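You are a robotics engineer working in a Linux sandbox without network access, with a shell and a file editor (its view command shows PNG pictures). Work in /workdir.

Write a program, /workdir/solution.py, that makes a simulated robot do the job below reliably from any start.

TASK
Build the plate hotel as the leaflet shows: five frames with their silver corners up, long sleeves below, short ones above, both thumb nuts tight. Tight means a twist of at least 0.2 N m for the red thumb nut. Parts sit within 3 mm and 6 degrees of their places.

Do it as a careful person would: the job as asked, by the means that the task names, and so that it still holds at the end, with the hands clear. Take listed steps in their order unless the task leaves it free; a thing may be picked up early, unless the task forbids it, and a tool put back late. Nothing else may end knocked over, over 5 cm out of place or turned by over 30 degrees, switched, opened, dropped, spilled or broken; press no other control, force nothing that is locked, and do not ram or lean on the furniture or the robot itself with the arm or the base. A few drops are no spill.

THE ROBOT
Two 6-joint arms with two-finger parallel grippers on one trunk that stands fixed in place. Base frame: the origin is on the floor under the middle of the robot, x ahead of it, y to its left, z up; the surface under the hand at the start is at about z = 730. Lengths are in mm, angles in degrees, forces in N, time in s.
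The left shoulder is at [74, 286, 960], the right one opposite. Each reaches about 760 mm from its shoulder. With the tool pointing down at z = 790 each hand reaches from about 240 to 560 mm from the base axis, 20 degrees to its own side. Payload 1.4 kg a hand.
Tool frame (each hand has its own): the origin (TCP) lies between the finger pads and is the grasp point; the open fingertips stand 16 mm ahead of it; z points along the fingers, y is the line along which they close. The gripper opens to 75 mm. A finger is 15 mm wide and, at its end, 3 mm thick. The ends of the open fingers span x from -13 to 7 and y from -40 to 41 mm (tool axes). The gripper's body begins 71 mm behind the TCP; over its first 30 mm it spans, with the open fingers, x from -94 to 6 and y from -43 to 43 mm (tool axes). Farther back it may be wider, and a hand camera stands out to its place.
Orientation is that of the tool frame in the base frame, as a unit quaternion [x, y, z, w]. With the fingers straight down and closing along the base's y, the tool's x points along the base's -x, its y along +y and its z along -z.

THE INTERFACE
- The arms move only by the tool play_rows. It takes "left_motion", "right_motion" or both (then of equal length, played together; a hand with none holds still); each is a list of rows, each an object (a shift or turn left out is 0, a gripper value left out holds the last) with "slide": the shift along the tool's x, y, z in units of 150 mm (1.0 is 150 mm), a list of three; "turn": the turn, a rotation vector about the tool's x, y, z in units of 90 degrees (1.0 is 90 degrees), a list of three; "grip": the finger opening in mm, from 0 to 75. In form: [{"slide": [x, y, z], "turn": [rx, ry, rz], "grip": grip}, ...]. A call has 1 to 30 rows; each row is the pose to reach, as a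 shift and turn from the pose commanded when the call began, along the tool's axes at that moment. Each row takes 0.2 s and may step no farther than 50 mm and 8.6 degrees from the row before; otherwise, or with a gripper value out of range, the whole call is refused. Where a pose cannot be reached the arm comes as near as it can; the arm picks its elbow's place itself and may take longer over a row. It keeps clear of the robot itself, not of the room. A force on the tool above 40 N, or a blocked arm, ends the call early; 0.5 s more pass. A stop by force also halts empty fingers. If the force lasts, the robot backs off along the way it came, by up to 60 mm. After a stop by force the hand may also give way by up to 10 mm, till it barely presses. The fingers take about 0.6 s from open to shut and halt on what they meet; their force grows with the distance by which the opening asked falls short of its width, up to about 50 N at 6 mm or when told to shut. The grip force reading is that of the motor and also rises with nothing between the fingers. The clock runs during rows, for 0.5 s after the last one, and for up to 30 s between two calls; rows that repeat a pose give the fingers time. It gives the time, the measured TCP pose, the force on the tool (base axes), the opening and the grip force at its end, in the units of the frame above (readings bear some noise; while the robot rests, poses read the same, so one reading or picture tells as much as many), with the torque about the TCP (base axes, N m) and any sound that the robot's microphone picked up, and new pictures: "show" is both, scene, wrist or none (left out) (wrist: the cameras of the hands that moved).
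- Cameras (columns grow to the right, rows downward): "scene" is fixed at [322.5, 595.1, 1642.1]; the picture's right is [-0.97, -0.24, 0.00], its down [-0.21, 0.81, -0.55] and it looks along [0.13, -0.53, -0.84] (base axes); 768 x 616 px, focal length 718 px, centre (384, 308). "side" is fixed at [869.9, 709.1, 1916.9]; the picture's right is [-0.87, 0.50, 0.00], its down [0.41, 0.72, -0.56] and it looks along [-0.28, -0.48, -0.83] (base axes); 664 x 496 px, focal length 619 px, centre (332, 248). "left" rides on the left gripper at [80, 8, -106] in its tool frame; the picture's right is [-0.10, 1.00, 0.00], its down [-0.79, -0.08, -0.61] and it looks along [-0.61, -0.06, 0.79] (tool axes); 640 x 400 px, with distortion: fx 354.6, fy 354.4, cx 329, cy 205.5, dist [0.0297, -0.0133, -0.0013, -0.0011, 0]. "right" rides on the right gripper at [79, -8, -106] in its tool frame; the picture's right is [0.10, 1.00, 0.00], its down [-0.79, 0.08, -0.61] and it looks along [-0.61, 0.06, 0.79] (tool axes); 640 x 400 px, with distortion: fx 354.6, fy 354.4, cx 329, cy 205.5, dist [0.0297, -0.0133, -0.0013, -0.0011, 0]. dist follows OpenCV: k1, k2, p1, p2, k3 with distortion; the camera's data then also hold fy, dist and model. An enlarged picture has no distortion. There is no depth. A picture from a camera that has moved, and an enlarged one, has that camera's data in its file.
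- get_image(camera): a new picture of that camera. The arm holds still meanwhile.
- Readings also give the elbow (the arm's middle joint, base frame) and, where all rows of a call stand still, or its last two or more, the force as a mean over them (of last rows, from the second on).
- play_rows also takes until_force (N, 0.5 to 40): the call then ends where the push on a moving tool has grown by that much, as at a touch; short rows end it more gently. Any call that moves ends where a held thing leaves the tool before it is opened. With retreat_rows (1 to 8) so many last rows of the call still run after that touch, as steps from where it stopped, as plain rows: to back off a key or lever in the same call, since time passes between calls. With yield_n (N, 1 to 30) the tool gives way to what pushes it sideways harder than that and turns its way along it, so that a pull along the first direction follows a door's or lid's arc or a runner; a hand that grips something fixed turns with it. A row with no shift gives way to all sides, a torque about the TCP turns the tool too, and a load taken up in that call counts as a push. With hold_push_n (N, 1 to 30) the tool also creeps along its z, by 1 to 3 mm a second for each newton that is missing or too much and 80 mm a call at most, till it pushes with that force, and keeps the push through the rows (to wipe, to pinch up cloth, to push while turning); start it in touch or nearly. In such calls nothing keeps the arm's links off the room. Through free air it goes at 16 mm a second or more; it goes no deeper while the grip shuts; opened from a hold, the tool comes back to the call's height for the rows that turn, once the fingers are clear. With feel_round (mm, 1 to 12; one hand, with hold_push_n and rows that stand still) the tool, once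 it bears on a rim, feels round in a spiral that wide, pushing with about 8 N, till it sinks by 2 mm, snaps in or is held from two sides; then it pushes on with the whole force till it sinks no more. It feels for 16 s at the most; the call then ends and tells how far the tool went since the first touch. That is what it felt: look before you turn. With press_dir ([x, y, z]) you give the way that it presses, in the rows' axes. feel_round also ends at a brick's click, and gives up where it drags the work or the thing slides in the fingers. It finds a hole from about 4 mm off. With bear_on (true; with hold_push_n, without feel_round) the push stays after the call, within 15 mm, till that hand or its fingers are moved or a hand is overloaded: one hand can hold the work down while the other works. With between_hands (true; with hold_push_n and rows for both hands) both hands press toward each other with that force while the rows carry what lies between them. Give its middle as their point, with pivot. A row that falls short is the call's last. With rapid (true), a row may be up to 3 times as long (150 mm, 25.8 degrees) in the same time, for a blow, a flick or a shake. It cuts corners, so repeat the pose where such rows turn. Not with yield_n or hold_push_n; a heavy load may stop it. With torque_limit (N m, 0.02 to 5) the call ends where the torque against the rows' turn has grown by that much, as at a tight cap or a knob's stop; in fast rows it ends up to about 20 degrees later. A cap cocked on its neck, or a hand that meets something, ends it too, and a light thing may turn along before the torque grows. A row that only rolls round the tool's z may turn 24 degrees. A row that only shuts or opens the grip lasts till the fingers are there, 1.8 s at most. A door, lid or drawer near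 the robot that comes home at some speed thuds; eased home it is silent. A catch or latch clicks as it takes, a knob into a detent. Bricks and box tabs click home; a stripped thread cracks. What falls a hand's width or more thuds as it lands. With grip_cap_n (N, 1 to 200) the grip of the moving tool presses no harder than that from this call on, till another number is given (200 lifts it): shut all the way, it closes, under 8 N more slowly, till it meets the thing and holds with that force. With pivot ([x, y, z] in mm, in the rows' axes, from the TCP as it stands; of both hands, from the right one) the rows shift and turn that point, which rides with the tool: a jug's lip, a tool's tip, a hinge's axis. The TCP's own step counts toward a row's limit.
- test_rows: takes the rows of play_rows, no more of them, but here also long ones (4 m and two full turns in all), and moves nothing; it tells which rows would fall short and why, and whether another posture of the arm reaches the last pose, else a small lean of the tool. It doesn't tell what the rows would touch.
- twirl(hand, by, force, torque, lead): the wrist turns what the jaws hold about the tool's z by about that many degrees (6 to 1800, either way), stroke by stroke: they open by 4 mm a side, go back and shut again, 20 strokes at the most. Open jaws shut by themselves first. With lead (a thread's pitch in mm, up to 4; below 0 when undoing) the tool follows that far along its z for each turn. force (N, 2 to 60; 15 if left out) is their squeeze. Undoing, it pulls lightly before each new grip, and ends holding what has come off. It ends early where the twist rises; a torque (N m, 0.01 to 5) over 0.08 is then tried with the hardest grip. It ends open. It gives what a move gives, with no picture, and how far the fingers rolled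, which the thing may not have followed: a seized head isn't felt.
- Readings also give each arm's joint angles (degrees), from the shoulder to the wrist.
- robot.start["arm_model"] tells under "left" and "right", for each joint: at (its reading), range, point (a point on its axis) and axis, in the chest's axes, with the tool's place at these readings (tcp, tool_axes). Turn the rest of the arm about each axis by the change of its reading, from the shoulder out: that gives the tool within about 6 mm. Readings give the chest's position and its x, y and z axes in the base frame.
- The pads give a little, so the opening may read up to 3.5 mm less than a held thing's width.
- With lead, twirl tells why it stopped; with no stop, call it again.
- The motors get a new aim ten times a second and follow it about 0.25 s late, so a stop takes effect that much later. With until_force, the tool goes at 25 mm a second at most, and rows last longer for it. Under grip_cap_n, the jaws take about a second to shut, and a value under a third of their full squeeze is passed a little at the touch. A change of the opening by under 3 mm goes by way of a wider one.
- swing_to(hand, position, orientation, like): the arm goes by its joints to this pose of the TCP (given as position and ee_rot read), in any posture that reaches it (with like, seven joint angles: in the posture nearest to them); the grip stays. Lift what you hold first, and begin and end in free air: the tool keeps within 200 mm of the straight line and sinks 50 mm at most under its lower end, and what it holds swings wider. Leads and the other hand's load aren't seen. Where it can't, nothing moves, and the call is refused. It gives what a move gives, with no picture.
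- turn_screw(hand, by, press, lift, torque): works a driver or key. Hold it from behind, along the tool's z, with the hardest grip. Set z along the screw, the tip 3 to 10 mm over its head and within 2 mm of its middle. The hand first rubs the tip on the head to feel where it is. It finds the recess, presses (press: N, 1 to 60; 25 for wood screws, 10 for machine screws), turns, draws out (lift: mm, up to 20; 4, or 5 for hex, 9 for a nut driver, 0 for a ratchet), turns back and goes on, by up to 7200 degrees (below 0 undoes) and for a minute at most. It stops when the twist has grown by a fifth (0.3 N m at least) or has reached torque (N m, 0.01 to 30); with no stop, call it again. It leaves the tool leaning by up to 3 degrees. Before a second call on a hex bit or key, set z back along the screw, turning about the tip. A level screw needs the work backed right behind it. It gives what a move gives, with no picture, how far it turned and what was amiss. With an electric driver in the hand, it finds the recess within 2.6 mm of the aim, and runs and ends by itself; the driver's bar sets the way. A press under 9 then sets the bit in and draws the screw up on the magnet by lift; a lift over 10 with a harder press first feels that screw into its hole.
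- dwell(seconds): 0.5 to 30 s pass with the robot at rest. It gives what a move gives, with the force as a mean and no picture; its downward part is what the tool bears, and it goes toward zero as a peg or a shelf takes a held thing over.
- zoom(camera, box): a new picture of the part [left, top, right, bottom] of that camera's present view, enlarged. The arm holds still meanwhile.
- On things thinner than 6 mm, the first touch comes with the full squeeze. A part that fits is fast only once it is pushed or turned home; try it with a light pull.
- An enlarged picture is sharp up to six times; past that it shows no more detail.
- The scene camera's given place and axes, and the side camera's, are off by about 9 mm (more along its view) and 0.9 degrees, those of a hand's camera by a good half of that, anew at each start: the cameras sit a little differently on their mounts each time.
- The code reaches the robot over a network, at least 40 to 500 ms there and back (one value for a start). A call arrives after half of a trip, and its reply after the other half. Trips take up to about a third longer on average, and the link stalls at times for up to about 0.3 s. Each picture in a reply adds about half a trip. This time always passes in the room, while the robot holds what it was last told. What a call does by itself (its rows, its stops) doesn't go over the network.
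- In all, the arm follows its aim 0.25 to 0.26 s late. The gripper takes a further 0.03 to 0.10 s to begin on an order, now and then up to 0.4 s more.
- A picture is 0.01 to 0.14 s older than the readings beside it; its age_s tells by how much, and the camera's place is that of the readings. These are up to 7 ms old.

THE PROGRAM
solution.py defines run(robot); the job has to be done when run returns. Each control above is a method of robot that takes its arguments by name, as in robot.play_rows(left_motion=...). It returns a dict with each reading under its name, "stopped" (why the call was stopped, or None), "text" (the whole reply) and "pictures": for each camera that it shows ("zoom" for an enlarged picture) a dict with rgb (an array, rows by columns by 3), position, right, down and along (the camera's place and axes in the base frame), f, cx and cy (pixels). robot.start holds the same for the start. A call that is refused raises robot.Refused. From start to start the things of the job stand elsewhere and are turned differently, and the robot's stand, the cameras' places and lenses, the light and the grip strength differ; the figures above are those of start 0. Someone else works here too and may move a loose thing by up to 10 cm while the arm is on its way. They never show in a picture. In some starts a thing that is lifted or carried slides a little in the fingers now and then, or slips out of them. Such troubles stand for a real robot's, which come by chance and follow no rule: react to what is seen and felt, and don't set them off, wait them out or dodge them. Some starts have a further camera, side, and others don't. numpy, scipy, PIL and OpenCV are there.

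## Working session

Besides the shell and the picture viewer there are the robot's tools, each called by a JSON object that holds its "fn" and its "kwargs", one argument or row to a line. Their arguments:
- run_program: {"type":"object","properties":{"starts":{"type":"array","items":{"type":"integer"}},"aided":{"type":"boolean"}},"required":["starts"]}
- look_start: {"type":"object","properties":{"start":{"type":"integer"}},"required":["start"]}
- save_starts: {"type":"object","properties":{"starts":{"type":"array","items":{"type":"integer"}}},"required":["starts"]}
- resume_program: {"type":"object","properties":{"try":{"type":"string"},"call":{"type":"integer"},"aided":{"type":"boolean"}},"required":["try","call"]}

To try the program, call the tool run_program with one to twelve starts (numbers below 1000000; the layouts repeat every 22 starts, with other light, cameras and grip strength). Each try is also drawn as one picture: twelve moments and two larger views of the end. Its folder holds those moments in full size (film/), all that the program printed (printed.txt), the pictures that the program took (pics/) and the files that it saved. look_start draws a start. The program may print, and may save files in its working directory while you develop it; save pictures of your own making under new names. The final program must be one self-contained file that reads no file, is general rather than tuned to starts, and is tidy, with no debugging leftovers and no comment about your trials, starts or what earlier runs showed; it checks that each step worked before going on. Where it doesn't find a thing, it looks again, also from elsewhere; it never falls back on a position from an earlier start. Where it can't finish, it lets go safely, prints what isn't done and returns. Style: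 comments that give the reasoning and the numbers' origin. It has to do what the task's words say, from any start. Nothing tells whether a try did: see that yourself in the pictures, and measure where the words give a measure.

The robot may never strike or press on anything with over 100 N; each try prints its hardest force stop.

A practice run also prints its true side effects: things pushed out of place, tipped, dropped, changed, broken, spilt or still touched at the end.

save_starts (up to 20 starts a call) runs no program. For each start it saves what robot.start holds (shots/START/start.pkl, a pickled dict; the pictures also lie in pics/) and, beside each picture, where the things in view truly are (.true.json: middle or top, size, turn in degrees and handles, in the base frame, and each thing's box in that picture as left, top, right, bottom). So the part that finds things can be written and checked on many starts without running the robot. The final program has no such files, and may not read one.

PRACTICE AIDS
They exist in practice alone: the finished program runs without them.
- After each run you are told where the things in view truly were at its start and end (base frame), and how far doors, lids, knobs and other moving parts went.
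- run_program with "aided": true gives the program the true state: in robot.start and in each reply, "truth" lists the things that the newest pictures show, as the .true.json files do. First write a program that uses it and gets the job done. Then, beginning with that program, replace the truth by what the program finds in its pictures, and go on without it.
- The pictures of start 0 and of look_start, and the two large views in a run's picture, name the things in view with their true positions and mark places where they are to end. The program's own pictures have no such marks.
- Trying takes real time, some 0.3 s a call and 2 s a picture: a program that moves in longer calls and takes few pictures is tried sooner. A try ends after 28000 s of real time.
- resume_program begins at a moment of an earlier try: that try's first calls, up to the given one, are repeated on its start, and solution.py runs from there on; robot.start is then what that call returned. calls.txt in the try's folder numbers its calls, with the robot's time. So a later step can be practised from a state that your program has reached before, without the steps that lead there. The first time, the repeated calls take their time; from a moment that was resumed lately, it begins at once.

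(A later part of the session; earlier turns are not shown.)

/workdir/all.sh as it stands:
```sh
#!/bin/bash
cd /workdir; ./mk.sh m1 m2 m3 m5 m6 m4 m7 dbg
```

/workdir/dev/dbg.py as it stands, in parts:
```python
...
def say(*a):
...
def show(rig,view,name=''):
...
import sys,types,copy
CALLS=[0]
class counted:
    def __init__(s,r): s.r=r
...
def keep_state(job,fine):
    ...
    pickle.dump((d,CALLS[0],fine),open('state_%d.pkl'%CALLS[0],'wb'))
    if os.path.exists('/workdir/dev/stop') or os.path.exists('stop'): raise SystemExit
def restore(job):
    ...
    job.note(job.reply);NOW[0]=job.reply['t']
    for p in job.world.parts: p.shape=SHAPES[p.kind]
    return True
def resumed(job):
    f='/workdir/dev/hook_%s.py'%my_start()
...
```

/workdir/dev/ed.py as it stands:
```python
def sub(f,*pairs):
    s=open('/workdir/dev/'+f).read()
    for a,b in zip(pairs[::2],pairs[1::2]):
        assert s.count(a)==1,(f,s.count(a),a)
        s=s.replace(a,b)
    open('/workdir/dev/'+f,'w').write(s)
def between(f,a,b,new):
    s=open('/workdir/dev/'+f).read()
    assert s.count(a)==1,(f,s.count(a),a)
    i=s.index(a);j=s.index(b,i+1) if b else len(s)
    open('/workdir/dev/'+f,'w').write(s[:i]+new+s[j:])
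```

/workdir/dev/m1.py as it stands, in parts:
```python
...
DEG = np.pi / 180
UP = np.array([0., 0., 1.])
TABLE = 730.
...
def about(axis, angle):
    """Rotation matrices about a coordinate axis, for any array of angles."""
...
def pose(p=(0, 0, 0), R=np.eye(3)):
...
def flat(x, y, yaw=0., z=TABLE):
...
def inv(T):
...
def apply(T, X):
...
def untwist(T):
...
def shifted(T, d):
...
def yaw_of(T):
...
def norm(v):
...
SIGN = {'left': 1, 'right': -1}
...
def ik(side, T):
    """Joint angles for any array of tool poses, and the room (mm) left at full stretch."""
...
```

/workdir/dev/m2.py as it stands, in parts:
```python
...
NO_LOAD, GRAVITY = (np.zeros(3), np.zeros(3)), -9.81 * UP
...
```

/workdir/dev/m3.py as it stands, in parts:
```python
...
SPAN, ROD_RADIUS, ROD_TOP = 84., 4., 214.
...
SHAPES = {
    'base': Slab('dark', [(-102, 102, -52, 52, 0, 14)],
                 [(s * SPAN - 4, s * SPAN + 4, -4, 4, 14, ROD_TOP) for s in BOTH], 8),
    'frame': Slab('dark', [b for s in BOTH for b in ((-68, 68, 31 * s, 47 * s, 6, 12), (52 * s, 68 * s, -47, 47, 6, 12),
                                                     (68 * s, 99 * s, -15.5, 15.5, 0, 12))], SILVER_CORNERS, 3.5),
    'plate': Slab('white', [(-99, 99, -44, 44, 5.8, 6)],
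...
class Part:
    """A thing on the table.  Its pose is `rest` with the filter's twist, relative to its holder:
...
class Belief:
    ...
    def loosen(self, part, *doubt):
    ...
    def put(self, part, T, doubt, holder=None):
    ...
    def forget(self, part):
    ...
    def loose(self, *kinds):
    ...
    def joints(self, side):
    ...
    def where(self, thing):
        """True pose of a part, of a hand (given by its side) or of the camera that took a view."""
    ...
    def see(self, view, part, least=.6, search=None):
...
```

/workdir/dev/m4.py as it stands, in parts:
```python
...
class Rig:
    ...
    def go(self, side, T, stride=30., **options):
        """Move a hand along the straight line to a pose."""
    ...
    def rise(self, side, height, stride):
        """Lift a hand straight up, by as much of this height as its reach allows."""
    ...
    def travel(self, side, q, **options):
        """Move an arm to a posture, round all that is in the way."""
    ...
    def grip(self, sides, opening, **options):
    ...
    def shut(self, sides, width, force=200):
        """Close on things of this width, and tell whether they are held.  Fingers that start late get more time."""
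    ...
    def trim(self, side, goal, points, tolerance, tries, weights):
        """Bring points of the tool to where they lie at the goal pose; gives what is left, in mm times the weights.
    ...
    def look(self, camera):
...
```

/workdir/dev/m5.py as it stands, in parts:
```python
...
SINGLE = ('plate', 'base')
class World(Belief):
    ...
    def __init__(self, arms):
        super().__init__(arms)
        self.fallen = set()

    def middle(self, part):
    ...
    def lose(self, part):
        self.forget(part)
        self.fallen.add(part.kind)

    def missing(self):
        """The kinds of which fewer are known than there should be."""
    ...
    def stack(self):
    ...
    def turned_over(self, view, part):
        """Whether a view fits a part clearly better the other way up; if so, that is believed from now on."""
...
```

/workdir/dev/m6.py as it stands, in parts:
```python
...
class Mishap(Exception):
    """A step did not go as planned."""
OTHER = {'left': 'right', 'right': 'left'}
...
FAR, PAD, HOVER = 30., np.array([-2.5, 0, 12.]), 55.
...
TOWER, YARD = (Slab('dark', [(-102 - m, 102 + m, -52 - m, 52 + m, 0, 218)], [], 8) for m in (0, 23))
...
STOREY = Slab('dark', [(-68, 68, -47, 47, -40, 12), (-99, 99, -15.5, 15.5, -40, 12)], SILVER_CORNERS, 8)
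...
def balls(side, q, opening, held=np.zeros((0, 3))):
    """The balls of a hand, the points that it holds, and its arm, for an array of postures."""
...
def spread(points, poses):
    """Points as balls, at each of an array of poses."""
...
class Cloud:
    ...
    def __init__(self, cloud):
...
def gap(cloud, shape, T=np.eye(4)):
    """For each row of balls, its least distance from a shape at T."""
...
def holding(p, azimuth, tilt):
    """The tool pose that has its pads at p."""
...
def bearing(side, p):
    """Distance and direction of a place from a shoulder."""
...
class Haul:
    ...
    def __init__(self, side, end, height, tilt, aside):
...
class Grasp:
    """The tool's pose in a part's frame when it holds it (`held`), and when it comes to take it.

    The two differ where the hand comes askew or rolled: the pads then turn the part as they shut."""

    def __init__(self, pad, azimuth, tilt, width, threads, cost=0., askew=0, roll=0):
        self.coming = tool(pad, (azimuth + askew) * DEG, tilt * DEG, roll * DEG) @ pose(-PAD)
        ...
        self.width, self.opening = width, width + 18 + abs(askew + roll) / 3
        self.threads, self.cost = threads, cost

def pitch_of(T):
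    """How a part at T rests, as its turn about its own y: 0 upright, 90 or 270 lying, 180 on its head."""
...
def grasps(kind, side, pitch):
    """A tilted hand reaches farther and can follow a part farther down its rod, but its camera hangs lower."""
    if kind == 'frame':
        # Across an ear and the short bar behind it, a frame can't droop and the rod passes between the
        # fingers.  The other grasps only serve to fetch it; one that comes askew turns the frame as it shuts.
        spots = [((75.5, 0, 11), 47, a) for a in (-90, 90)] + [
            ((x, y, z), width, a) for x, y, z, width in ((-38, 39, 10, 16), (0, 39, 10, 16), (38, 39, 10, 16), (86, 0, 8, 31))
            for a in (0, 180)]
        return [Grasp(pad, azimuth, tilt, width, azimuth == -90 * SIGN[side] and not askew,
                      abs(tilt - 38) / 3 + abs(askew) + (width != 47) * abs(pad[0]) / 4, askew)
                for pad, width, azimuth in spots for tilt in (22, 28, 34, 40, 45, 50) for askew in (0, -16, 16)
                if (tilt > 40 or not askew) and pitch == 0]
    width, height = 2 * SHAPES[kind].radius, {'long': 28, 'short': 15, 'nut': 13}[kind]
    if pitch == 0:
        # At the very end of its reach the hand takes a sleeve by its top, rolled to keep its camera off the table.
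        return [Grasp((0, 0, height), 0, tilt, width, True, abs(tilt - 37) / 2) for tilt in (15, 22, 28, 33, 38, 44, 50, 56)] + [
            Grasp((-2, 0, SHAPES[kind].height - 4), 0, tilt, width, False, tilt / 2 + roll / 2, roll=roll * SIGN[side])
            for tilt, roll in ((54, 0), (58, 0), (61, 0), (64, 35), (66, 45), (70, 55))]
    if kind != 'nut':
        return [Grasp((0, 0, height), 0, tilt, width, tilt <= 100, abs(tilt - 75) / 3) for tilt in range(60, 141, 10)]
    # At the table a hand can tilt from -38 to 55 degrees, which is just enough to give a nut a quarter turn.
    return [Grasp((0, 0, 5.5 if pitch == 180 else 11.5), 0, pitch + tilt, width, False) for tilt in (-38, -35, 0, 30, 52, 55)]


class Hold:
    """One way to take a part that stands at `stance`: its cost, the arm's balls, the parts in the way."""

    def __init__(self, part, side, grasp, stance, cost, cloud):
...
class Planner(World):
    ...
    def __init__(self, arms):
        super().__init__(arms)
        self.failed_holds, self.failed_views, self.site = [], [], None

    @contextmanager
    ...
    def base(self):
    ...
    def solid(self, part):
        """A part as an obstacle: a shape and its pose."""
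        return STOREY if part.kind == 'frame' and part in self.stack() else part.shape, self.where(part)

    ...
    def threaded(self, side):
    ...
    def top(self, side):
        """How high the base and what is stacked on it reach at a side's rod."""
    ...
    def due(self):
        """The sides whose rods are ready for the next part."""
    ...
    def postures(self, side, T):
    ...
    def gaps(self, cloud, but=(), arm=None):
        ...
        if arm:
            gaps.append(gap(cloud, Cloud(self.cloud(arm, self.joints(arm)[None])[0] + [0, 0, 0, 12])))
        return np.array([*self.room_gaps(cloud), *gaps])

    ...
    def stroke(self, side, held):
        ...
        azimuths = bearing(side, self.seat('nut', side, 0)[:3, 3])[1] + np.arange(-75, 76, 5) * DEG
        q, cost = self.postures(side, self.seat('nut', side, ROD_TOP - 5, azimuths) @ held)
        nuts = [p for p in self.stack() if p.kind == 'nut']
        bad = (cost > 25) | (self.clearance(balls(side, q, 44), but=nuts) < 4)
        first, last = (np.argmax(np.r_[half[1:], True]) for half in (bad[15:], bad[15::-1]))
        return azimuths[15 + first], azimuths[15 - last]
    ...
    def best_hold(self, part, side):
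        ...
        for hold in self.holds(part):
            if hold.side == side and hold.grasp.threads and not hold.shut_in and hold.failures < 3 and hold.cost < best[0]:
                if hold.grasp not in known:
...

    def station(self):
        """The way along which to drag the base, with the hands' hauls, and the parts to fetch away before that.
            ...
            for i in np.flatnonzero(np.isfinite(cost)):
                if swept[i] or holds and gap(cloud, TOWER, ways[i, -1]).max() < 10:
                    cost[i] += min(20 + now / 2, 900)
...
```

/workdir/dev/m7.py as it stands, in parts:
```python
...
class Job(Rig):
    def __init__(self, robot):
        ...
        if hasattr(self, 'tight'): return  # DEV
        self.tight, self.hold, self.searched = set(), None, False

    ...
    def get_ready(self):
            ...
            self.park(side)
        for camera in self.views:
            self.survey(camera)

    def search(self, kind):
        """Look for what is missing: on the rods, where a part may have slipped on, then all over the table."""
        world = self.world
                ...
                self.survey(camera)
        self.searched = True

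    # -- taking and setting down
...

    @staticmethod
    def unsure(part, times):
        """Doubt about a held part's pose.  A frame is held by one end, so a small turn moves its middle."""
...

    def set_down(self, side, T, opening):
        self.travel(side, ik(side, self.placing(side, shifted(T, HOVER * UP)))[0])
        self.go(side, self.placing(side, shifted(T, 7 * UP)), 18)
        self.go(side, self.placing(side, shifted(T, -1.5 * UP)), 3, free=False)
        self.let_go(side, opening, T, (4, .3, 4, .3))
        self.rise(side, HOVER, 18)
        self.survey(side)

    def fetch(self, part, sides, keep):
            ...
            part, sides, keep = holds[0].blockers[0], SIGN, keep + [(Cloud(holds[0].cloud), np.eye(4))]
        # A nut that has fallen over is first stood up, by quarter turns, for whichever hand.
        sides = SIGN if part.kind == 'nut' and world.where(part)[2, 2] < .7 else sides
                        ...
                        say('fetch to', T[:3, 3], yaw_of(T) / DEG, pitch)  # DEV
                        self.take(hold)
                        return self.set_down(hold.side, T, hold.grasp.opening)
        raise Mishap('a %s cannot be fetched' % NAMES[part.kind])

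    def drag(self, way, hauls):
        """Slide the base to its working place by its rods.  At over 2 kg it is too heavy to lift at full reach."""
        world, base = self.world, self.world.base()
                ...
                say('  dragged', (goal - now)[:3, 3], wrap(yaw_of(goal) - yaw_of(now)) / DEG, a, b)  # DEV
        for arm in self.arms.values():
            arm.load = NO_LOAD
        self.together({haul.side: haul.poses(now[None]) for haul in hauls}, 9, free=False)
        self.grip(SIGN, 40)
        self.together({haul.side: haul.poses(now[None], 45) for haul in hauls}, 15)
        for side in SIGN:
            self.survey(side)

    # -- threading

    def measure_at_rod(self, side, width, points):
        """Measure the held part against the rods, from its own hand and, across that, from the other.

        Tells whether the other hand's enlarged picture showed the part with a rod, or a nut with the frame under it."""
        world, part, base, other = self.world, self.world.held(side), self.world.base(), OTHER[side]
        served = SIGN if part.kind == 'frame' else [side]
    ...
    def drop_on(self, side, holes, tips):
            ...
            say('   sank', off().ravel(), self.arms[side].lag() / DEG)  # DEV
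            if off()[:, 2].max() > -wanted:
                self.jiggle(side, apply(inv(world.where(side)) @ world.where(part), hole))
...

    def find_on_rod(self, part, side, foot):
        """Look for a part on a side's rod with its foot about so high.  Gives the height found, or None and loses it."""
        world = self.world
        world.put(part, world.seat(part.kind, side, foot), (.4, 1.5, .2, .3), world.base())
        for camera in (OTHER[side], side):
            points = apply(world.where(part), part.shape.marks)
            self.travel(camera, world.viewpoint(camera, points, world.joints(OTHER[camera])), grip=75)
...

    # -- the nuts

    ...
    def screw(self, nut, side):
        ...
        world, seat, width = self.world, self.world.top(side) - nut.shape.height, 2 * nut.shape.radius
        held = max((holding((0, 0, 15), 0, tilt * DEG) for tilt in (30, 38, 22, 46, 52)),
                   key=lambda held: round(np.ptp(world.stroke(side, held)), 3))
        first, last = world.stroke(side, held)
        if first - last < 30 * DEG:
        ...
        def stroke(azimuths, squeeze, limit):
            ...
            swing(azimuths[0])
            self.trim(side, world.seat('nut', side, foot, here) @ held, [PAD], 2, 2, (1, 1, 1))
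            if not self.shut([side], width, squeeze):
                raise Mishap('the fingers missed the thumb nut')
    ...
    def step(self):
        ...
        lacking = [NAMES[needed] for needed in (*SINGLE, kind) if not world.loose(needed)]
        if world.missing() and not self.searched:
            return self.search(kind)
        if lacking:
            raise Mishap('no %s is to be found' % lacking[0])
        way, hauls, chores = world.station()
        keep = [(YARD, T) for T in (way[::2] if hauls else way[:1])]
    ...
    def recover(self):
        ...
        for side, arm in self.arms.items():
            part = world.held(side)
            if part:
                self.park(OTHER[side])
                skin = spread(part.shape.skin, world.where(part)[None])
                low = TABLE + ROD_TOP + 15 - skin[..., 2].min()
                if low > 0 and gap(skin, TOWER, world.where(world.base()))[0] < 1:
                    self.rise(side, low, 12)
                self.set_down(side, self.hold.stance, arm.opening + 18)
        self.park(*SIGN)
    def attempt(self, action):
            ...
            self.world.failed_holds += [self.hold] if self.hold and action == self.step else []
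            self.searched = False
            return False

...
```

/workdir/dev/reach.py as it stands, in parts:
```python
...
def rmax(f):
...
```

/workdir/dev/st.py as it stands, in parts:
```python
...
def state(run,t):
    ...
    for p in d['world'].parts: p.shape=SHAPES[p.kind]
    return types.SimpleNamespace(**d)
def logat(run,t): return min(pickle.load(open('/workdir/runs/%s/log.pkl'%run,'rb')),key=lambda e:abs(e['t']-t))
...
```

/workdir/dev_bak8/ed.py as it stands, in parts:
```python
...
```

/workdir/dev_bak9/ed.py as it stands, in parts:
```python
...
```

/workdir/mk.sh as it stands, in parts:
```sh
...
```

View /tmp/m.png

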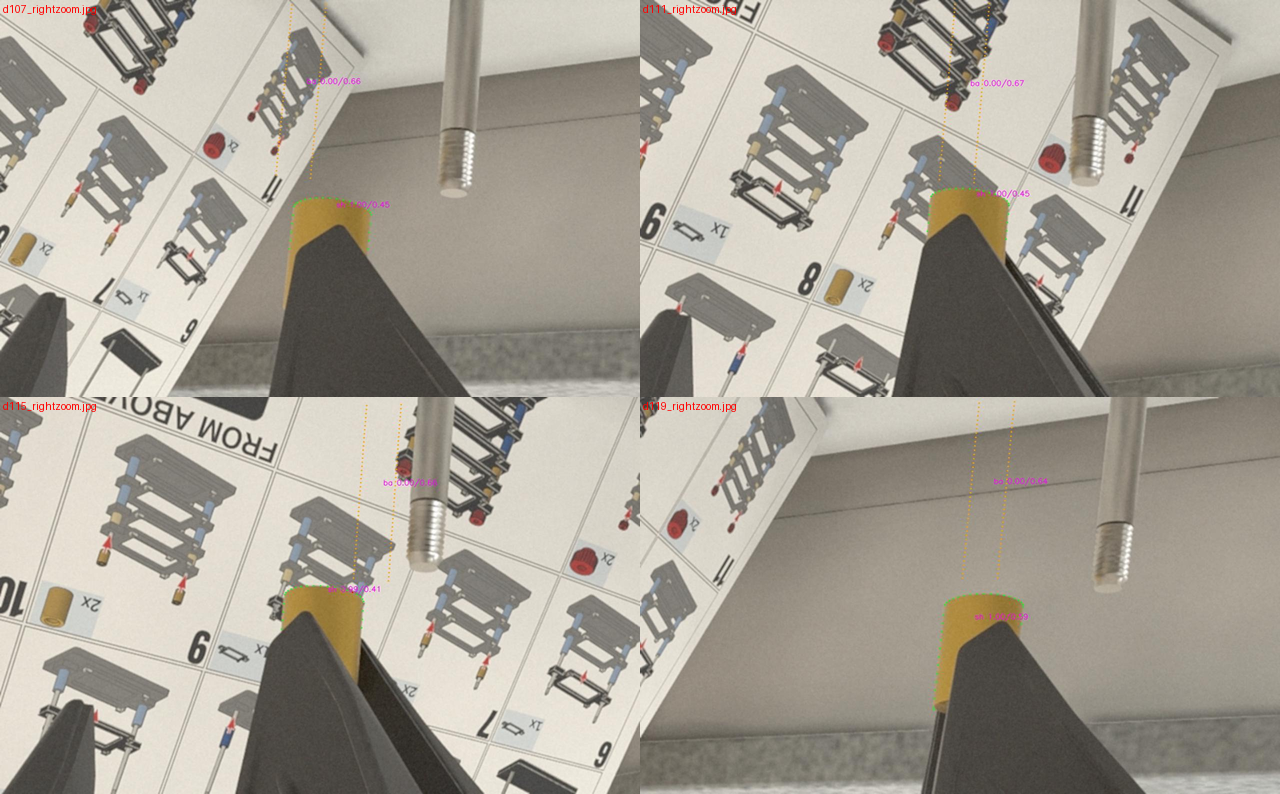

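```bash
cd /workdir/dev; export OMP_NUM_THREADS=1
python3 - <<'EOF'
from ed import *
# ---- grasps: towing, far sleeves
sub('m6.py',
'''    def __init__(self, pad, azimuth, tilt, width, threads, cost=0., askew=0, roll=0):''','''    def __init__(self, pad, azimuth, tilt, width, use, cost=0., askew=0, roll=0):''',
'''        self.threads, self.cost = threads, cost''','''        self.use, self.cost = use, cost''',
'''    The two differ where the hand comes askew or rolled: the pads then turn the part as they shut."""''',
'''    The two differ where the hand comes askew or rolled: the pads then turn the part as they shut.
    Its use is to 'thread' the part, only to 'fetch' it, or only to 'tow' it along the table."""''',
'hold.grasp.threads and',"hold.grasp.use == 'thread' and")
between('m6.py',"    if kind == 'frame':\n        # Across an ear","class Hold:",'''    if kind == 'frame':
        # Across an ear and the short bar behind it, a frame can't droop and the rod passes between the fingers.
        spots = [((75.5, 0, 11), 47, a) for a in (-90, 90)] + [((x, 39, 10), 16, a) for x in (-38, 0, 38) for a in (0, 180)]
        # The tip of an ear comes nearest to the robot, but a frame that is lifted by it would turn in the pads.
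        tips = [((75.5, -10, 12.5), 47, 90), ((75.5, 10, 12.5), 47, -90), ((89, 0, 12), 31, 180)]
        return [Grasp(pad, azimuth, tilt, width, 'thread' if azimuth == -90 * SIGN[side] and not askew else 'fetch',
                      abs(tilt - 38) / 3 + abs(askew) + (width != 47) * abs(pad[0]) / 4, askew)
                for pad, width, azimuth in spots for tilt in (22, 28, 34, 40, 45, 50) for askew in (0, -16, 16)
                if (tilt > 40 or not askew) and pitch == 0] + [
            Grasp(pad, azimuth, tilt, width, 'tow', 25 + abs(askew) / 2, askew)
            for pad, width, azimuth in tips for tilt in (49, 52.5) for askew in (0, -15, 15, -30, 30) if pitch == 0]
    width, height = 2 * SHAPES[kind].radius, {'long': 28, 'short': 15, 'nut': 13}[kind]
    if pitch == 0:
        # At the very end of its reach the hand takes a sleeve by its top, rolled to keep its camera off the table.
        return [Grasp((0, 0, height), 0, tilt, width, 'thread', abs(tilt - 37) / 2) for tilt in (15, 22, 28, 33, 38, 44, 50, 56)] + [
            Grasp((-2, 0, SHAPES[kind].height - 4), 0, tilt, width, 'fetch', tilt / 2 + roll / 2, roll=roll * SIGN[side])
            for tilt, roll in ((54, 0), (58, 0), (61, 0), (58, 20), (61, 30), (64, 35), (66, 45), (70, 55))]
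    if kind != 'nut':
        return [Grasp((0, 0, height), 0, tilt, width, 'thread' if tilt <= 100 else 'fetch', abs(tilt - 75) / 3)
                for tilt in range(60, 141, 10)]
    # At the table a hand can tilt from -38 to 55 degrees, which is just enough to give a nut a quarter turn.
    return [Grasp((0, 0, 5.5 if pitch == 180 else 11.5), 0, pitch + tilt, width, 'fetch') for tilt in (-38, -35, 0, 30, 52, 55)]


''')
EOF
python3 reach.py; python3 - <<'EOF'
from reach import *
for pad in [(0,0,15),(2,0,15),(3,0,15),(3,0,20),(3,0,22)]:
  for tilt in (130,135,140,142,144):
    G=Grasp(pad,0,tilt,18,'fetch');g['grasps']=lambda k,s,p:[G]
    print(pad,tilt,round(rmax(lambda r:ok('long',pose([60+r,-300,TABLE+9],about(1,np.pi/2))@pose(-20*UP),'right'))),end='; ')
  print()
EOF
```

```text
frame [(0, 796), (10, 795), (20, 789), (30, 782), (40, 768), (50, 751), (60, 749), (70, 738), (80, 726), (90, 712), (100, 726), (110, 738), (120, 749), (130, 751), (140, 768), (150, 782), (160, 789), (170, 795)]
long 759.375 short 713.671875 nut 697.8515625
lying [(0, 652), (15, 649), (30, 636), (45, 615), (60, 598), (75, 550), (90, 526), (105, 550), (120, 598), (135, 615), (150, 636), (165, 649)]
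0
1 frame(756,-170 r708 rel120) 40
2 short(678,59 r663 rel98) 50
3
4 long(751,-75 r726 rel58) 32 short(692,3 r698 rel146) 15
5
6
7 frame(775,-189 r723 rel37) 48 short(690,31 r685 rel138) 28
8 frame(768,-211 r713 rel61) 33
9
10
11
12
13
14 frame(748,-245 r690 rel133) 62
15
16
17 short(656,42 r649 rel120) 64
18
19 frame(745,-332 r685 rel60) 61
20 frame(720,-284 r660 rel84) 60
21
(0, 0, 15) 130 666; (0, 0, 15) 135 450; (0, 0, 15) 140 450; (0, 0, 15) 142 450; (0, 0, 15) 144 450; 
(2, 0, 15) 130 450; (2, 0, 15) 135 450; (2, 0, 15) 140 450; (2, 0, 15) 142 450; (2, 0, 15) 144 450; 
(3, 0, 15) 130 450; (3, 0, 15) 135 450; (3, 0, 15) 140 450; (3, 0, 15) 142 450; (3, 0, 15) 144 450; 
(3, 0, 20) 130 450; (3, 0, 20) 135 450; (3, 0, 20) 140 450; (3, 0, 20) 142 450; (3, 0, 20) 144 450; 
(3, 0, 22) 130 450; (3, 0, 22) 135 450; (3, 0, 22) 140 450; (3, 0, 22) 142 450; (3, 0, 22) 144 450; 
```

```bash
cd /workdir/dev; export OMP_NUM_THREADS=1
python3 - <<'EOF'
from reach import *
for pad in [(-2,0,12),(-3,0,12),(-4,0,12)]:
  for tilt in (135,140,142,144):
    G=Grasp(pad,0,tilt,18,'fetch');g['grasps']=lambda k,s,p:[G]
    print(pad,tilt,round(rmax(lambda r:ok('long',pose([60+r,-300,TABLE+9],about(1,np.pi/2))@pose(-20*UP),'right'))),end='; ')
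  print()
for z in (20,22):
 for tilt in (54,56,58,60,62,64):
  for roll in (0,15,25,35,45):
    G=Grasp((-2,0,z),0,tilt,18,'fetch',roll=-roll);g['grasps']=lambda k,s,p:[G]
    T=flat(760,-300)@G.coming;c=balls('right',ik('right',flat(600,-300)@G.coming)[0][None],G.opening)[0];low=c[:,2]-c[:,3]-TABLE
    print(z,tilt,roll,round(rmax(lambda r:ok('short',flat(60+r,-300),'right'))),'(%.0f b%d)'%(low.min(),low.argmin()),end='; ')
  print()
EOF
```

```text
(-2, 0, 12) 135 689; (-2, 0, 12) 140 707; (-2, 0, 12) 142 714; (-2, 0, 12) 144 450; 
(-3, 0, 12) 135 687; (-3, 0, 12) 140 707; (-3, 0, 12) 142 714; (-3, 0, 12) 144 450; 
(-4, 0, 12) 135 687; (-4, 0, 12) 140 707; (-4, 0, 12) 142 714; (-4, 0, 12) 144 450; 
20 54 0 714 (4 b109); 20 54 15 715 (7 b0); 20 54 25 715 (4 b0); 20 54 35 450 (0 b0); 20 54 45 450 (-3 b0); 
20 56 0 450 (-1 b109); 20 56 15 721 (3 b109); 20 56 25 721 (3 b0); 20 56 35 450 (-0 b0); 20 56 45 450 (-3 b0); 
20 58 0 450 (-7 b109); 20 58 15 450 (-2 b109); 20 58 25 728 (3 b0); 20 58 35 450 (-0 b0); 20 58 45 450 (-4 b0); 
20 60 0 450 (-13 b109); 20 60 15 450 (-8 b109); 20 60 25 450 (-2 b109); 20 60 35 450 (-1 b0); 20 60 45 450 (-4 b0); 
20 62 0 450 (-19 b109); 20 62 15 450 (-14 b109); 20 62 25 450 (-7 b109); 20 62 35 450 (-1 b0); 20 62 45 450 (-4 b0); 
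20 64 0 450 (-24 b109); 20 64 15 450 (-19 b109); 20 64 25 450 (-13 b109); 20 64 35 450 (-4 b109); 20 64 45 450 (-5 b0); 
22 54 0 714 (6 b109); 22 54 15 715 (9 b0); 22 54 25 715 (6 b0); 22 54 35 719 (2 b0); 22 54 45 450 (-1 b0); 
22 56 0 721 (1 b109); 22 56 15 721 (5 b109); 22 56 25 722 (5 b0); 22 56 35 724 (2 b0); 22 56 45 450 (-1 b0); 
22 58 0 450 (-5 b109); 22 58 15 450 (-0 b109); 22 58 25 728 (5 b0); 22 58 35 729 (2 b0); 22 58 45 450 (-2 b0); 
22 60 0 450 (-11 b109); 22 60 15 450 (-6 b109); 22 60 25 450 (0 b109); 22 60 35 735 (1 b0); 22 60 45 450 (-2 b0); 
22 62 0 450 (-17 b109); 22 62 15 450 (-12 b109); 22 62 25 450 (-5 b109); 22 62 35 738 (1 b0); 22 62 45 450 (-2 b0); 
22 64 0 450 (-22 b109); 22 64 15 450 (-17 b109); 22 64 25 450 (-11 b109); 22 64 35 450 (-2 b109); 22 64 45 450 (-3 b0); 
```

```bash
cd /workdir/dev; export OMP_NUM_THREADS=1
python3 - <<'EOF'
from ed import *
sub('m6.py','''((54, 0), (58, 0), (61, 0), (58, 20), (61, 30), (64, 35), (66, 45), (70, 55))''','''((54, 0), (56, 15), (58, 0), (58, 25), (61, 0), (64, 35), (66, 45), (70, 55))''',
'''        return [Grasp((0, 0, height), 0, tilt, width, 'thread' if tilt <= 100 else 'fetch', abs(tilt - 75) / 3)
                for tilt in range(60, 141, 10)]
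''','''        return [Grasp((0, 0, height), 0, tilt, width, 'thread', abs(tilt - 75) / 3) for tilt in range(60, 101, 10)] + [
            Grasp((-2, 0, 12), 0, tilt, width, 'fetch', abs(tilt - 75) / 3) for tilt in (110, 120, 130, 136, 142)]
''',
'''        self.failed_holds, self.failed_views, self.site = [], [], None
''','''        self.failed_holds, self.failed_views, self.site = [], [], None
''',
'''        """A part as an obstacle: a shape and its pose."""
        return STOREY''','''        """A part as an obstacle: a shape and its pose.  What is lost and not yet looked for may hang on the rods."""
        if part.kind == 'base' and self.unsearched:
            return TOWER, self.where(part)
        return STOREY''',
'''        q, cost = self.postures(side, self.seat('nut', side, ROD_TOP - 5, azimuths) @ held)
        nuts = [p for p in self.stack() if p.kind == 'nut']
        bad = (cost > 25) | (self.clearance(balls(side, q, 44), but=nuts) < 4)
''','''        poses, nuts = self.seat('nut', side, ROD_TOP - 5, azimuths) @ held, [p for p in self.stack() if p.kind == 'nut']
        q, cost = self.postures(side, poses)
        # Within 20 mm of full stretch the elbow's friction makes the hand rise or sink by a nut's height.
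        bad = (cost > 25) | (ik(side, poses)[1] < 20) | (self.clearance(balls(side, q, 44), but=nuts) < 4)
''',
'''                if swept[i] or holds and gap(cloud, TOWER, ways[i, -1]).max() < 10:''','''                if swept[i] or gaps[i, -1] < 1 or holds and gap(cloud, TOWER, ways[i, -1]).max() < 10:''',
'''    def station(self):''','''    def towing(self, hold):
        """The clearest shift by which a hold can slide its frame 70 mm toward the shoulder."""
        def freedom(shift):
            moves = pose(np.outer([.5, 1], shift))
            hand = balls(hold.side, ik(hold.side, moves @ hold.pose)[0], hold.grasp.opening)
            frame = spread(hold.part.shape.skin, moves @ hold.stance)
            return min(12, *(self.gaps(cloud, but=[hold.part])[1:].min() for cloud in (hand, frame)))

        direction = bearing(hold.side, hold.stance[:3, 3])[1]
        return max(-70 * about(2, direction + np.array([0, -20, 20, -40, 40, -55, 55]) * DEG)[..., 0], key=freedom)

    def station(self):''')
sub('m5.py','''        self.fallen = set()
''','''        self.fallen, self.unsearched = set(), False
''','''        self.fallen.add(part.kind)
''','''        self.fallen.add(part.kind)
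        self.unsearched = True
''')
between('m7.py','    def search(self, kind):','    @staticmethod\n    def unsure','''    def inspect(self, camera, points):
        """A close picture, from a hand, of some points at the hotel."""
        world = self.world
        self.travel(camera, world.viewpoint(camera, points, world.joints(OTHER[camera])), grip=75)
        world.loosen(world.base(), 1, 0, .5)
        view = self.look(camera)
        world.see(view, world.base())
        return view

    def find_on_rod(self, part, side, foot):
        """Look for a part on a side's rod with its foot about so high.  Gives the height found, or None and loses it."""
        world = self.world
        world.put(part, world.seat(part.kind, side, foot), (.4, 1.5, .2, .3), world.base())
        for camera in (OTHER[side], side):
            view = self.inspect(camera, apply(world.where(part), part.shape.marks))
            seen = world.see(view, part, .55).taken
            show(self, view, 'confirm')  # DEV
            if seen:
                say('  found at', world.where(part)[2, 3] - TABLE, foot)  # DEV
                return world.where(part)[2, 3] - TABLE
            world.distrust(camera)
        world.lose(part)
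        return None

    def find_on_tip(self, part, side):
        """Look for a part that has come to rest on a side's rod tip.  It counts as loose, to be fetched off.

        A frame may also hang with one hole on its rod, where that jams: 5 degrees down."""
        world = self.world
        perch = lambda lean: world.seat(part.kind, side, ROD_TOP - 2 - SPAN * abs(lean)) @ pose(R=about(1, lean))
        for camera in (OTHER[side], side):
            view = self.inspect(camera, apply(perch(0), part.shape.marks))
            for lean in (0, -5, 5):
                world.put(part, perch(lean * DEG * (part.kind == 'frame')), (3, 2.5, 1.5, 2))
                if world.see(view, part, .7).taken:
                    show(self, view, 'tip')  # DEV
                    say('  perched', untwist(inv(perch(0)) @ world.where(part)))  # DEV
                    return
            show(self, view, 'tip')  # DEV
            world.forget(part)

    def search(self, kind):
        """Look for what is missing: at the rods, where a part may have slipped on, then all over the table."""
        world = self.world
        if kind in world.fallen:
            # What made the part fall may have pushed the base, too.
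            world.base().votes = 1
            for side in SIGN:
                self.look_from(side, LOOKOUTS[1])
            for side in world.due()[:1 if kind == 'frame' else 2]:
                if kind in world.missing():
                    self.find_on_rod(Part(kind), side, BITE if kind == 'nut' else world.top(side))
                if kind in world.missing():
                    self.find_on_tip(Part(kind), side)
        for place, side in product(LOOKOUTS, SIGN):
            if world.missing():
                self.look_from(side, place)
            for camera in set(self.views) - set(SIGN) if world.missing() else ():
                self.survey(camera)
        world.unsearched = False

    # -- taking and setting down

    def pinch(self, hold):
        """Shut a hand on a part, after a last look from just above.  Gives the tool pose that it was to have."""
        world, part, side, grasp, self.hold = self.world, hold.part, hold.side, hold.grasp, hold
        say('take', part.kind, side, hold.stance[:3, 3], 'cost', hold.cost, 'tilt', np.arccos(-(hold.stance @ grasp.coming)[2, 2]) / DEG, 'width', grasp.width, 'pitch', pitch_of(hold.stance), grasp.use, grasp.opening)  # DEV
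        self.park(OTHER[side])
        self.travel(side, ik(side, shifted(hold.pose, HOVER * UP))[0], grip=grasp.opening)
        world.loosen(part, 3, .3, 3, .3)
        view = self.look(side)
        if part not in self.survey(side, view):
            world.forget(part)
            raise Mishap('the %s is not where it was' % NAMES[part.kind])
        if part.kind in ('frame', 'nut') and world.turned_over(view, part):
            raise Mishap('the %s lies the other way up' % NAMES[part.kind])
        stance = min(world.stances(part, side), key=lambda T: norm(norm((T - hold.stance)[:3, :3])))
        if norm(stance[:3, 3] - hold.stance[:3, 3]) > 12 or abs(stance - hold.stance)[:3, :3].max() > .2:
            raise Mishap('the %s has been moved' % NAMES[part.kind])
        hold.stance, T = stance, stance @ grasp.coming
        hold.pose = T
        self.go(side, shifted(T, 9 * UP), 20)
        self.go(side, T, 5)
        # A finger that touches a standing sleeve 4 mm before the other would tip it over; a frame just slides.
        weights = np.diag([.4, .4, .75] if part.kind == 'frame' else [.6, .85, .7]) @ about(2, -yaw_of(T))
        if self.trim(side, T, [PAD], 1.2, 4, weights) > 3.5:
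            raise Mishap('the fingers do not get round the %s' % NAMES[part.kind])
        # To tow a frame, the pads needn't lie flat on it.
        if not (self.shut([side], grasp.width) or grasp.use == 'tow' and self.arms[side].opening > 12):
            say('  shut', self.arms[side].opening)  # DEV
            world.forget(part)
            raise Mishap('the fingers missed the %s' % NAMES[part.kind])
        say('  shut', self.arms[side].opening, self.reply[side + '_gripper_force'])  # DEV
        return T

    def take(self, hold):
        """Pick a part up, and measure how it sits in the hand."""
        world, part, side, grasp, T = self.world, hold.part, hold.side, hold.grasp, self.pinch(hold)
        # The fingers centre the part between them; along their pads it stays where it stood.
        off = (apply(inv(world.where(side)), apply(T, PAD)) - PAD) * [1, 0, 1]
        world.put(part, world.where(side) @ pose(off) @ inv(grasp.held), self.unsure(part, 1), side)
        self.arms[side].load = MASS[part.kind] * GRAVITY, part.rest[:3, 3]
        self.go(side, shifted(world.where(side), 15 * UP), 8)
        self.go(side, shifted(T, HOVER * UP), 20)
        self.check_hold(side, grasp.width)

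    def tow(self, hold):
        """Slide a frame nearer that lies too far off to be lifted."""
        T, shift = self.pinch(hold), self.world.towing(hold)
        say('tow', shift)  # DEV
        self.go(hold.side, shifted(T, shift + UP), 8, free=False)
        self.grip([hold.side], hold.grasp.opening)
        self.world.put(hold.part, shifted(hold.stance, shift), (8, .1, 8, .05))
        self.rise(hold.side, HOVER, 18)
        self.survey(hold.side)

''')
between('m7.py',"    def find_on_rod(self, part, side, foot):\n        \"\"\"Look for a part on a side's rod with its foot about so high.  Gives the height found, or None and loses it.\"\"\"\n        world = self.world\n        world.put(part, world.seat(part.kind, side, foot), (.4, 1.5, .2, .3), world.base())\n        for camera in (OTHER[side], side):\n            points","    # -- the nuts",'')
sub('m7.py',
'''        self.tight, self.hold, self.searched = set(), None, False''','''        self.tight, self.hold = set(), None''',
'''        for camera in self.views:
            self.survey(camera)

''','''        for camera in self.views:
            self.survey(camera)
        world.unsearched = True

''',
'''        if world.missing() and not self.searched:
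            return self.search(kind)
''','''        if world.missing() and world.unsearched:
            return self.search(kind)
        world.unsearched = False
''',
'''            self.searched = False
''','''            self.world.unsearched = True
''',
'''    def set_down(self, side, T, opening):
''','''    def set_down(self, side, T, opening):
        """Put the held part at T.  If it is among the rods it first goes straight up, over their tips."""
        world = self.world
        skin = spread(world.held(side).shape.skin, world.where(world.held(side))[None])
        low = TABLE + ROD_TOP + 15 - skin[..., 2].min()
        if low > 0 and gap(skin, TOWER, world.where(world.base()))[0] < 1:
            self.rise(side, low, 12)
''',
'''            part = world.held(side)
            if part:
                self.park(OTHER[side])
                skin = spread(part.shape.skin, world.where(part)[None])
                low = TABLE + ROD_TOP + 15 - skin[..., 2].min()
                if low > 0 and gap(skin, TOWER, world.where(world.base()))[0] < 1:
                    self.rise(side, low, 12)
                self.set_down''','''            if world.held(side):
                self.park(OTHER[side])
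                self.set_down''',
'''        # A nut that has fallen over is first stood up''','''        if holds and holds[0].grasp.use == 'tow' and not holds[0].blockers:
            return self.tow(holds[0])
        holds = [hold for hold in holds if hold.grasp.use != 'tow']
        # A nut that has fallen over is first stood up''',
'''                        self.take(hold)
                        return self.set_down(hold.side, T, hold.grasp.opening)
        raise Mishap(''','''                        self.take(hold)
                        hold.stance = T
                        return self.set_down(hold.side, T, hold.grasp.opening)
        # It may have been seen wrongly, so it is looked for anew.
        world.forget(part)
        raise Mishap(''',
'''            if off()[:, 2].max() > -wanted:''','''            if off()[:, 2].max() > -wanted and norm(off()[:, :2]).max() < 5:''',
'''        held = max((holding((0, 0, 15), 0, tilt * DEG) for tilt in (30, 38, 22, 46, 52)),
                   key=lambda held: round(np.ptp(world.stroke(side, held)), 3))
''','''        # A steeper hand grips the nut better, a flatter one has longer strokes.
        held = max((holding((3, 0, 14.5), 0, tilt * DEG) for tilt in (22, 30, 38, 46, 52)),
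                   key=lambda held: np.ptp(world.stroke(side, held)) - 1.6 * np.arccos(-held[2, 2]))
''',
'''            self.trim(side, world.seat('nut', side, foot, here) @ held, [PAD], 2, 2, (1, 1, 1))
''','''            goal = world.seat('nut', side, foot, here) @ held
            say('  pad off', apply(inv(goal @ inv(held)), apply(world.where(side), PAD) - apply(goal, PAD) + (goal @ inv(held))[:3, 3]))  # DEV
            if norm(apply(world.where(side), PAD) - apply(goal, PAD)) > 4:
                self.go(side, goal, 5)
''')
sub('m6.py','''        if part.kind == 'base' and self.unsearched:''','''        if part.kind == 'base' and self.unsearched and self.fallen.intersection(self.missing()):''')
sub('m5.py','''        self.fallen.add(part.kind)
        self.unsearched = True
''','''        self.fallen.add(part.kind)
''','set(), False','set(), True')
sub('m7.py','''            self.survey(camera)
        world.unsearched = True

''','''            self.survey(camera)

''','''        world.unsearched = False
        if lacking''','''        if lacking''')
EOF
grep -n "unsearched" m*.py; grep -n "def find_on_rod" m7.py
```

```text
m5.py:91:        self.fallen, self.unsearched = set(), True
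m6.py:195:        if part.kind == 'base' and self.unsearched and self.fallen.intersection(self.missing()):
m7.py:130:        world.unsearched = False
m7.py:491:        if world.missing() and world.unsearched:
m7.py:541:            self.world.unsearched = True
80:    def find_on_rod(self, part, side, foot):
```

```bash
cd /workdir/dev; export OMP_NUM_THREADS=1
python3 - <<'EOF'
from ed import *
sub('m5.py','''        self.fallen, self.unsearched = set(), True
''','''        self.fallen, self.wary = set(), False
''','''        self.fallen.add(part.kind)
''','''        self.fallen.add(part.kind)
        self.wary = True
''')
sub('m6.py','''  What is lost and not yet looked for may hang on the rods."""
        if part.kind == 'base' and self.unsearched and self.fallen.intersection(self.missing()):
            return TOWER, self.where(part)
''','''"""
''','''        if arm:
            gaps.append(''','''        if self.wary:
            # What has just been lost may hang on the rods.
            gaps.append(gap(cloud, TOWER, self.where(self.base())))
        if arm:
            gaps.append(''')
sub('m7.py','        world.unsearched = False\n','        self.searched = True\n',
'self.tight, self.hold = set(), None','self.tight, self.hold, self.searched = set(), None, False',
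'self.world.unsearched = True','self.searched = False',
'''            say('  shut', self.arms[side].opening)  # DEV
            world.forget(part)
''','''            say('  shut', self.arms[side].opening)  # DEV
            part.votes = 1
''',
'''apply(inv(goal @ inv(held)), apply(world.where(side), PAD) - apply(goal, PAD) + (goal @ inv(held))[:3, 3]))''','''apply(held @ inv(goal) @ world.where(side), PAD) - apply(held, PAD), 'room', ik(side, goal)[1])''')
between('m7.py',"        for side in SIGN:\n            # Rows are shifts","        way, hauls, chores =",'''        for arm in self.arms.values():
            # Rows are shifts from the last command, so an error in that would stay; each step starts afresh.
            arm.astray = True
        kind = ORDER[min(len(world.stack()), len(ORDER) - 1)]
        if world.missing() and not self.searched:
            return self.search(kind)
        world.wary = False
        for side in set(SIGN) - self.tight:
            for part in world.threaded(side):
                if part.kind == 'nut':
                    return self.screw(part, side)
        for needed in (*SINGLE, kind):
            if not world.loose(needed):
                raise Mishap('no %s is to be found' % NAMES[needed])
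''')
sub('dbg.py',"    for p in job.world.parts: p.shape=SHAPES[p.kind]\n","    for p in job.world.parts: p.shape=SHAPES[p.kind]\n    vars(job.world).setdefault('wary',False);job.world.failed_holds=[];job.hold=job.hold\n")
sub('st.py',"    return types.SimpleNamespace(**d)","    vars(d['world']).setdefault('wary',False)\n    return types.SimpleNamespace(**d)")
EOF
(python3 dry.py 0 1 2 3 4 5 6 7 8 9 10 > /tmp/da.txt 2>&1 & python3 dry.py 11 12 13 14 15 16 17 18 19 20 21 > /tmp/db.txt 2>&1; wait); cat /tmp/da.txt /tmp/db.txt | cut -c1-250
```

```text
0 OK  1183s cpu37 (Rf34) (Ll10) BASE519,0,90@90,90 Lf40 Rl38 Ll38 Lf40 Rl38 Ll0 Rf34 Ls38 Rs38 Lf40 Rs38 Ls38 (Rf45) Rf40 Rn38 Ln38
1 OK  1195s cpu37 (Ls44) (Ll50) Lf40 Ll38 Rl38 Lf40 Ll38 (Rl30) Rl0 Rf40 Ls38 Rs38 Lf40 Rs38 Ls38 (Rf50) Rf40 Rn38 Ln38
2 OK  1135s cpu38 (Rl56) BASE520,0,-90@90,90 Lf34 Rl38 Ll38 Rf34 Rl38 Ll38 Lf40 Ls38 Rs38 Rf40 Ls50 Rs44 Lf40 Ln38 Rn38
3 OK  1188s cpu45 (Rl38) Lf40 Rl38 Ll38 Rf34 Rl38 Ll38 Lf40 Rs38 Ls38 (Rf40) Lf40 Rs38 Ls38 (Rf50) Rf28 Rn38 (Rn38) Ln38
4 OK  1317s cpu39 (Lf34) BASE570,120,-72@90,90 (Rs54) BASE570,0,-89@90,90 Lf40 Ll38 Rl38 Rf40 Rl38 (Rl64) Ll38 Lf40 Rs38 Ls38 Lf40 Rs38 Ls50 (Rf50) Rf40 Rn38 (Rn38) Ln38
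5 OK  1138s cpu33 BASE519,30,-89@90,90 Lf34 Rl38 Ll38 Lf40 Rl38 Ll38 Rf40 Rs38 Ls38 Lf40 Rs38 Ls38 Rf40 Rn38 Ln33
6 OK  1201s cpu40 (Ll38) (Rl38) Rf40 Rl44 Ll38 Lf34 Rl38 Ll38 Rf40 Ls38 Rs38 Lf40 Ls38 (Ls46) Rs0 (Rf40) Lf34 Rn38 Ln38
7 OK  1172s cpu34 BASE519,0,-90@90,90 Lf40 Rl38 Ll38 Rf40 Rl38 Ll38 Lf40 Rs38 Ls38 Lf40 Rs38 (Ls54) Ls38 (Rf50) Rf40 Rn38 (Rn38) Ln38
8 OK  1131s cpu33 Lf40 Ll44 Rl44 Lf40 Ll38 Rl44 Lf40 Ls38 Rs38 (Rf34) Rf45 Ls38 Rs44 Rf50 Ln38 Rn38
9 OK  1131s cpu43 (Ll38) Lf34 Rl38 Ll38 Rf34 (Ll38) Rl38 Ll38 Lf34 Rs38 Ls38 Rf40 Rs44 Ls38 (Rf40) Lf34 Rn38 Ln38
10 OK  1125s cpu30 Lf40 Rl38 Ll38 Rf40 Rl38 Ll38 Lf40 Rs38 Ls38 Lf40 Rs38 Ls38 Rf40 Rn38 Ln50
11 OK  1161s cpu39 (Ls38) Rf34 Rl38 Ll38 Lf40 Ll38 Rl38 Lf40 Ls44 Rs38 (Rf40) Lf34 Rs38 Ls38 (Rf40) Rf34 Rn38 Ln38
12 OK  1217s cpu33 BASE589,0,-90@90,90 (Rl38) Lf40 Ll44 Rl38 Lf40 Rl38 Ll44 Rf40 Ls38 Rs38 Lf40 Rs38 Ls0 Rf40 Rn38 Ln38
13 OK  1151s cpu37 (Ls38) BASE520,-60,89@90,90 Rf40 Rl50 Ll38 Lf40 Rl38 Ll38 Lf40 Rs38 Ls38 Lf40 Rs38 Ls38 Rf45 Rn38 Ln38
14 OK  1163s cpu35 BASE554,0,-89@90,90 Lf40 Rl38 Ll38 Lf40 Rl38 Ll38 Rf40 Rs38 Ls38 Lf40 Rs38 Ls38 (Rf50) Rf40 Rn38 Ln38
15 OK  1168s cpu35 BASE554,0,90@90,90 Lf40 Rl38 Ll38 Lf40 Rl38 Ll38 Rf40 Ls38 Rs38 Lf40 Rs38 Ls38 (Rf50) Rf40 Rn38 Ln38
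16 OK  1175s cpu32 BASE555,-30,89@90,90 Rf40 Ll44 Rl38 Lf40 Rl38 Ll38 Lf40 Ls38 Rs38 Lf40 Rs38 Ls38 (Rf40) Rf40 Rn38 Ln50
17 OK  1155s cpu38 (Rl38) Rf40 Ll38 Rl38 Lf40 Ll38 Rl38 Lf40 Ls44 Rs38 (Rf40) Lf40 Rs38 Ls38 (Rf40) Rf40 Rn38 Ln38
18 OK  1127s cpu39 Lf34 (Ll38) Ll38 Rl38 Rf34 Ll38 Rl38 Lf40 Ls38 Rs38 (Lf34) Lf34 Ls38 Rs38 (Rf40) Rf34 Rn38 Ln38
19 OK  1171s cpu31 BASE554,-30,90@90,90 Lf40 Rl38 Ll38 Lf40 Rl38 Ll38 Rf40 Rs38 Ls38 Lf40 Rs44 Ls38 Rf45 Rn38 Ln38
20 OK  1167s cpu31 (Rl50) Lf40 Rl38 Ll38 Rf40 Rl38 Ll38 Lf40 Rs38 Ls38 Lf40 Rs44 Ls38 Rf45 Rn38 Ln50
21 OK  1145s cpu43 (Ll38) Lf34 Ll38 Rl38 Rf34 Ll38 Rl56 Lf34 Ls44 Rs38 (Rf40) Lf34 Ls38 Rs38 (Rf34) Rf34 Rn38 Ln38
```

```bash
cd /workdir; cp -r dev dev_bak10; ./all.sh; grep -n "STATE\|MISHAP\|take" runs/022_start46/say.txt | sed -n 1,22p | cut -c1-200; grep "STATE" runs/022_start51/say.txt | tail -16 | head -5; sed -n '113,122p' runs/022_start46/calls.txt | cut -c1-150; cat dev/resume.txt; ls dev/hook_* dev/stop 2>/dev/null
```

```text
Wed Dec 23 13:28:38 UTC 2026
17:  47.9 STATE 26 0 True
21:  47.9 take short left [617.01 130.97 729.33] cost 2.28 tilt 38.0 width 18.0 pitch 0
30:  88.1 STATE 45 0 True
34:  88.1 take long right [671.91   3.85 729.44] cost 12.82 tilt 56.0 width 18.0 pitch 0
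43: 129.3 STATE 66 0 True
47: 129.3 take short left [671.28  66.99 729.44] cost 49.8 tilt 54.0 width 18.0 pitch 0
53: 152.8 MISHAP the fingers do not get round the short sleeve
54: 152.8 STATE 77 0 False
55: 161.5 STATE 82 0 True
59: 161.5 take short left [671.41  65.9  729.53] cost 90.08 tilt 54.0 width 18.0 pitch 0
68: 198.0 STATE 101 0 True
71: 198.0 take frame left [374.36 308.44 730.04] cost 7.64 tilt 34.0 width 47 pitch 0
77: 230.2 MISHAP stopped in row 6 (left hand): the held thing left the tool; the commanded pose is now the measured one
78: 230.2 STATE 115 0 False
79: 240.0 STATE 120 0 True
131: 347.9 STATE 191 0 True
134: 347.9 take frame left [522.86 350.36 730.03] cost 6.43 tilt 39.99 width 47 pitch 0
281: 563.2 MISHAP the frame does not go on its rod
282: 563.2 STATE 324 0 False
284: 585.8 STATE 334 0 True
336: 693.7 STATE 405 0 True
339: 693.7 take frame right [ 425.75 -314.06  730.01] cost 8.14 tilt 40.02 width 47 pitch 0
 668.4 STATE 361 10 True
 717.9 STATE 390 11 True
 755.3 STATE 409 11 True
 802.9 STATE 436 12 True
 802.9 STATE 437 12 False
113 224.0 s swing_to
114 227.5 s play_rows
115 230.2 s play_rows
116 231.2 s swing_to
117 232.4 s play_rows
118 233.4 s swing_to
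119 236.6 s play_rows
120 240.0 s play_rows
121 240.2 s get_image
122 242.0 s swing_tocat: dev/resume.txt: No such file or directory
```

```bash
cd /workdir/dev; python3 - <<'EOF'
from ed import *
sub('dbg.py',"CALLS=[0]\n","CALLS=[0];STOP=[99]\n","if os.path.exists('/workdir/dev/stop') or","if len(job.world.stack())>=STOP[0] or os.path.exists('/workdir/dev/stop') or")
EOF
printf "46 /workdir/runs/022_start46/state_115.pkl\n51 /workdir/runs/022_start51/state_436.pkl\n" > resume.txt
echo "def hook(job): STOP[0]=1" > hook_46.py; cd ..; ./all.sh
```

```text
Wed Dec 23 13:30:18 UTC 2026
```

{"fn": "resume_program", "kwargs": {
  "try": "022_start46",
  "call": 115,
  "aided": true
}}

```text
start 46: the program ran to its end; ended at 260 s after 16 calls; force stops 0; side effects: none; picture: runs/023_start46/film.png
truly, at the start (base frame, mm): hotel base middle [523.0, 40.0, 837.0], turned -87.0 degrees; plate frame middle [661.0, 323.0, 739.0], turned -94.0 degrees; long sleeve middle [416.0, -181.0, 750.0], turned 7.0 degrees; long sleeve middle [388.0, -136.0, 750.0], turned 177.0 degrees; plate frame middle [605.0, -234.0, 739.0], turned 82.0 degrees; long sleeve middle [677.0, -5.0, 750.0], turned 51.0 degrees; long sleeve middle [370.0, -182.0, 750.0], turned 132.0 degrees; plate frame middle [533.0, 345.0, 739.0], turned 89.0 degrees; short sleeve middle [434.0, -29.0, 748.0], turned 52.0 degrees; short sleeve middle [413.0, 51.0, 748.0], turned -85.0 degrees; plate frame middle [427.0, -317.0, 739.0], turned 48.0 degrees; short sleeve middle [623.0, 124.0, 742.0], turned 51.0 degrees; short sleeve middle [678.0, 59.0, 742.0], turned 77.0 degrees; plate frame middle [385.0, 305.0, 739.0], turned -115.0 degrees; red thumb nut middle [437.0, -130.0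, 738.0], turned 146.0 degrees; red thumb nut middle [301.0, -4.0, 738.0], turned -161.0 degrees
truly, at the end (base frame, mm): hotel base middle [523.0, 40.0, 837.0], turned -87.0 degrees; plate frame middle [661.0, 323.0, 739.0], turned -94.0 degrees; long sleeve middle [416.0, -181.0, 750.0], turned 7.0 degrees; long sleeve middle [388.0, -136.0, 750.0], turned 177.0 degrees; plate frame middle [605.0, -234.0, 739.0], turned 82.0 degrees; long sleeve middle [326.0, -63.0, 750.0], turned 84.0 degrees; long sleeve middle [370.0, -182.0, 750.0], turned 132.0 degrees; plate frame middle [533.0, 345.0, 739.0], turned 89.0 degrees; short sleeve middle [434.0, -29.0, 748.0], turned 52.0 degrees; short sleeve middle [413.0, 51.0, 748.0], turned -85.0 degrees; plate frame middle [427.0, -317.0, 739.0], turned 48.0 degrees; short sleeve middle [327.0, 60.0, 742.0], turned 36.0 degrees; short sleeve middle [349.0, -24.0, 742.0], turned 98.0 degrees; plate frame middle [524.0, 35.0, 953.0], turned -87.0 degrees; red thumb nut middle [437.0, -130.0, 738.0], turned 146.0 degrees; red thumb nut middle [301.0, -4.0, 738.0], turned -161.0 degrees
stack 1 tight set() t 259.3
```

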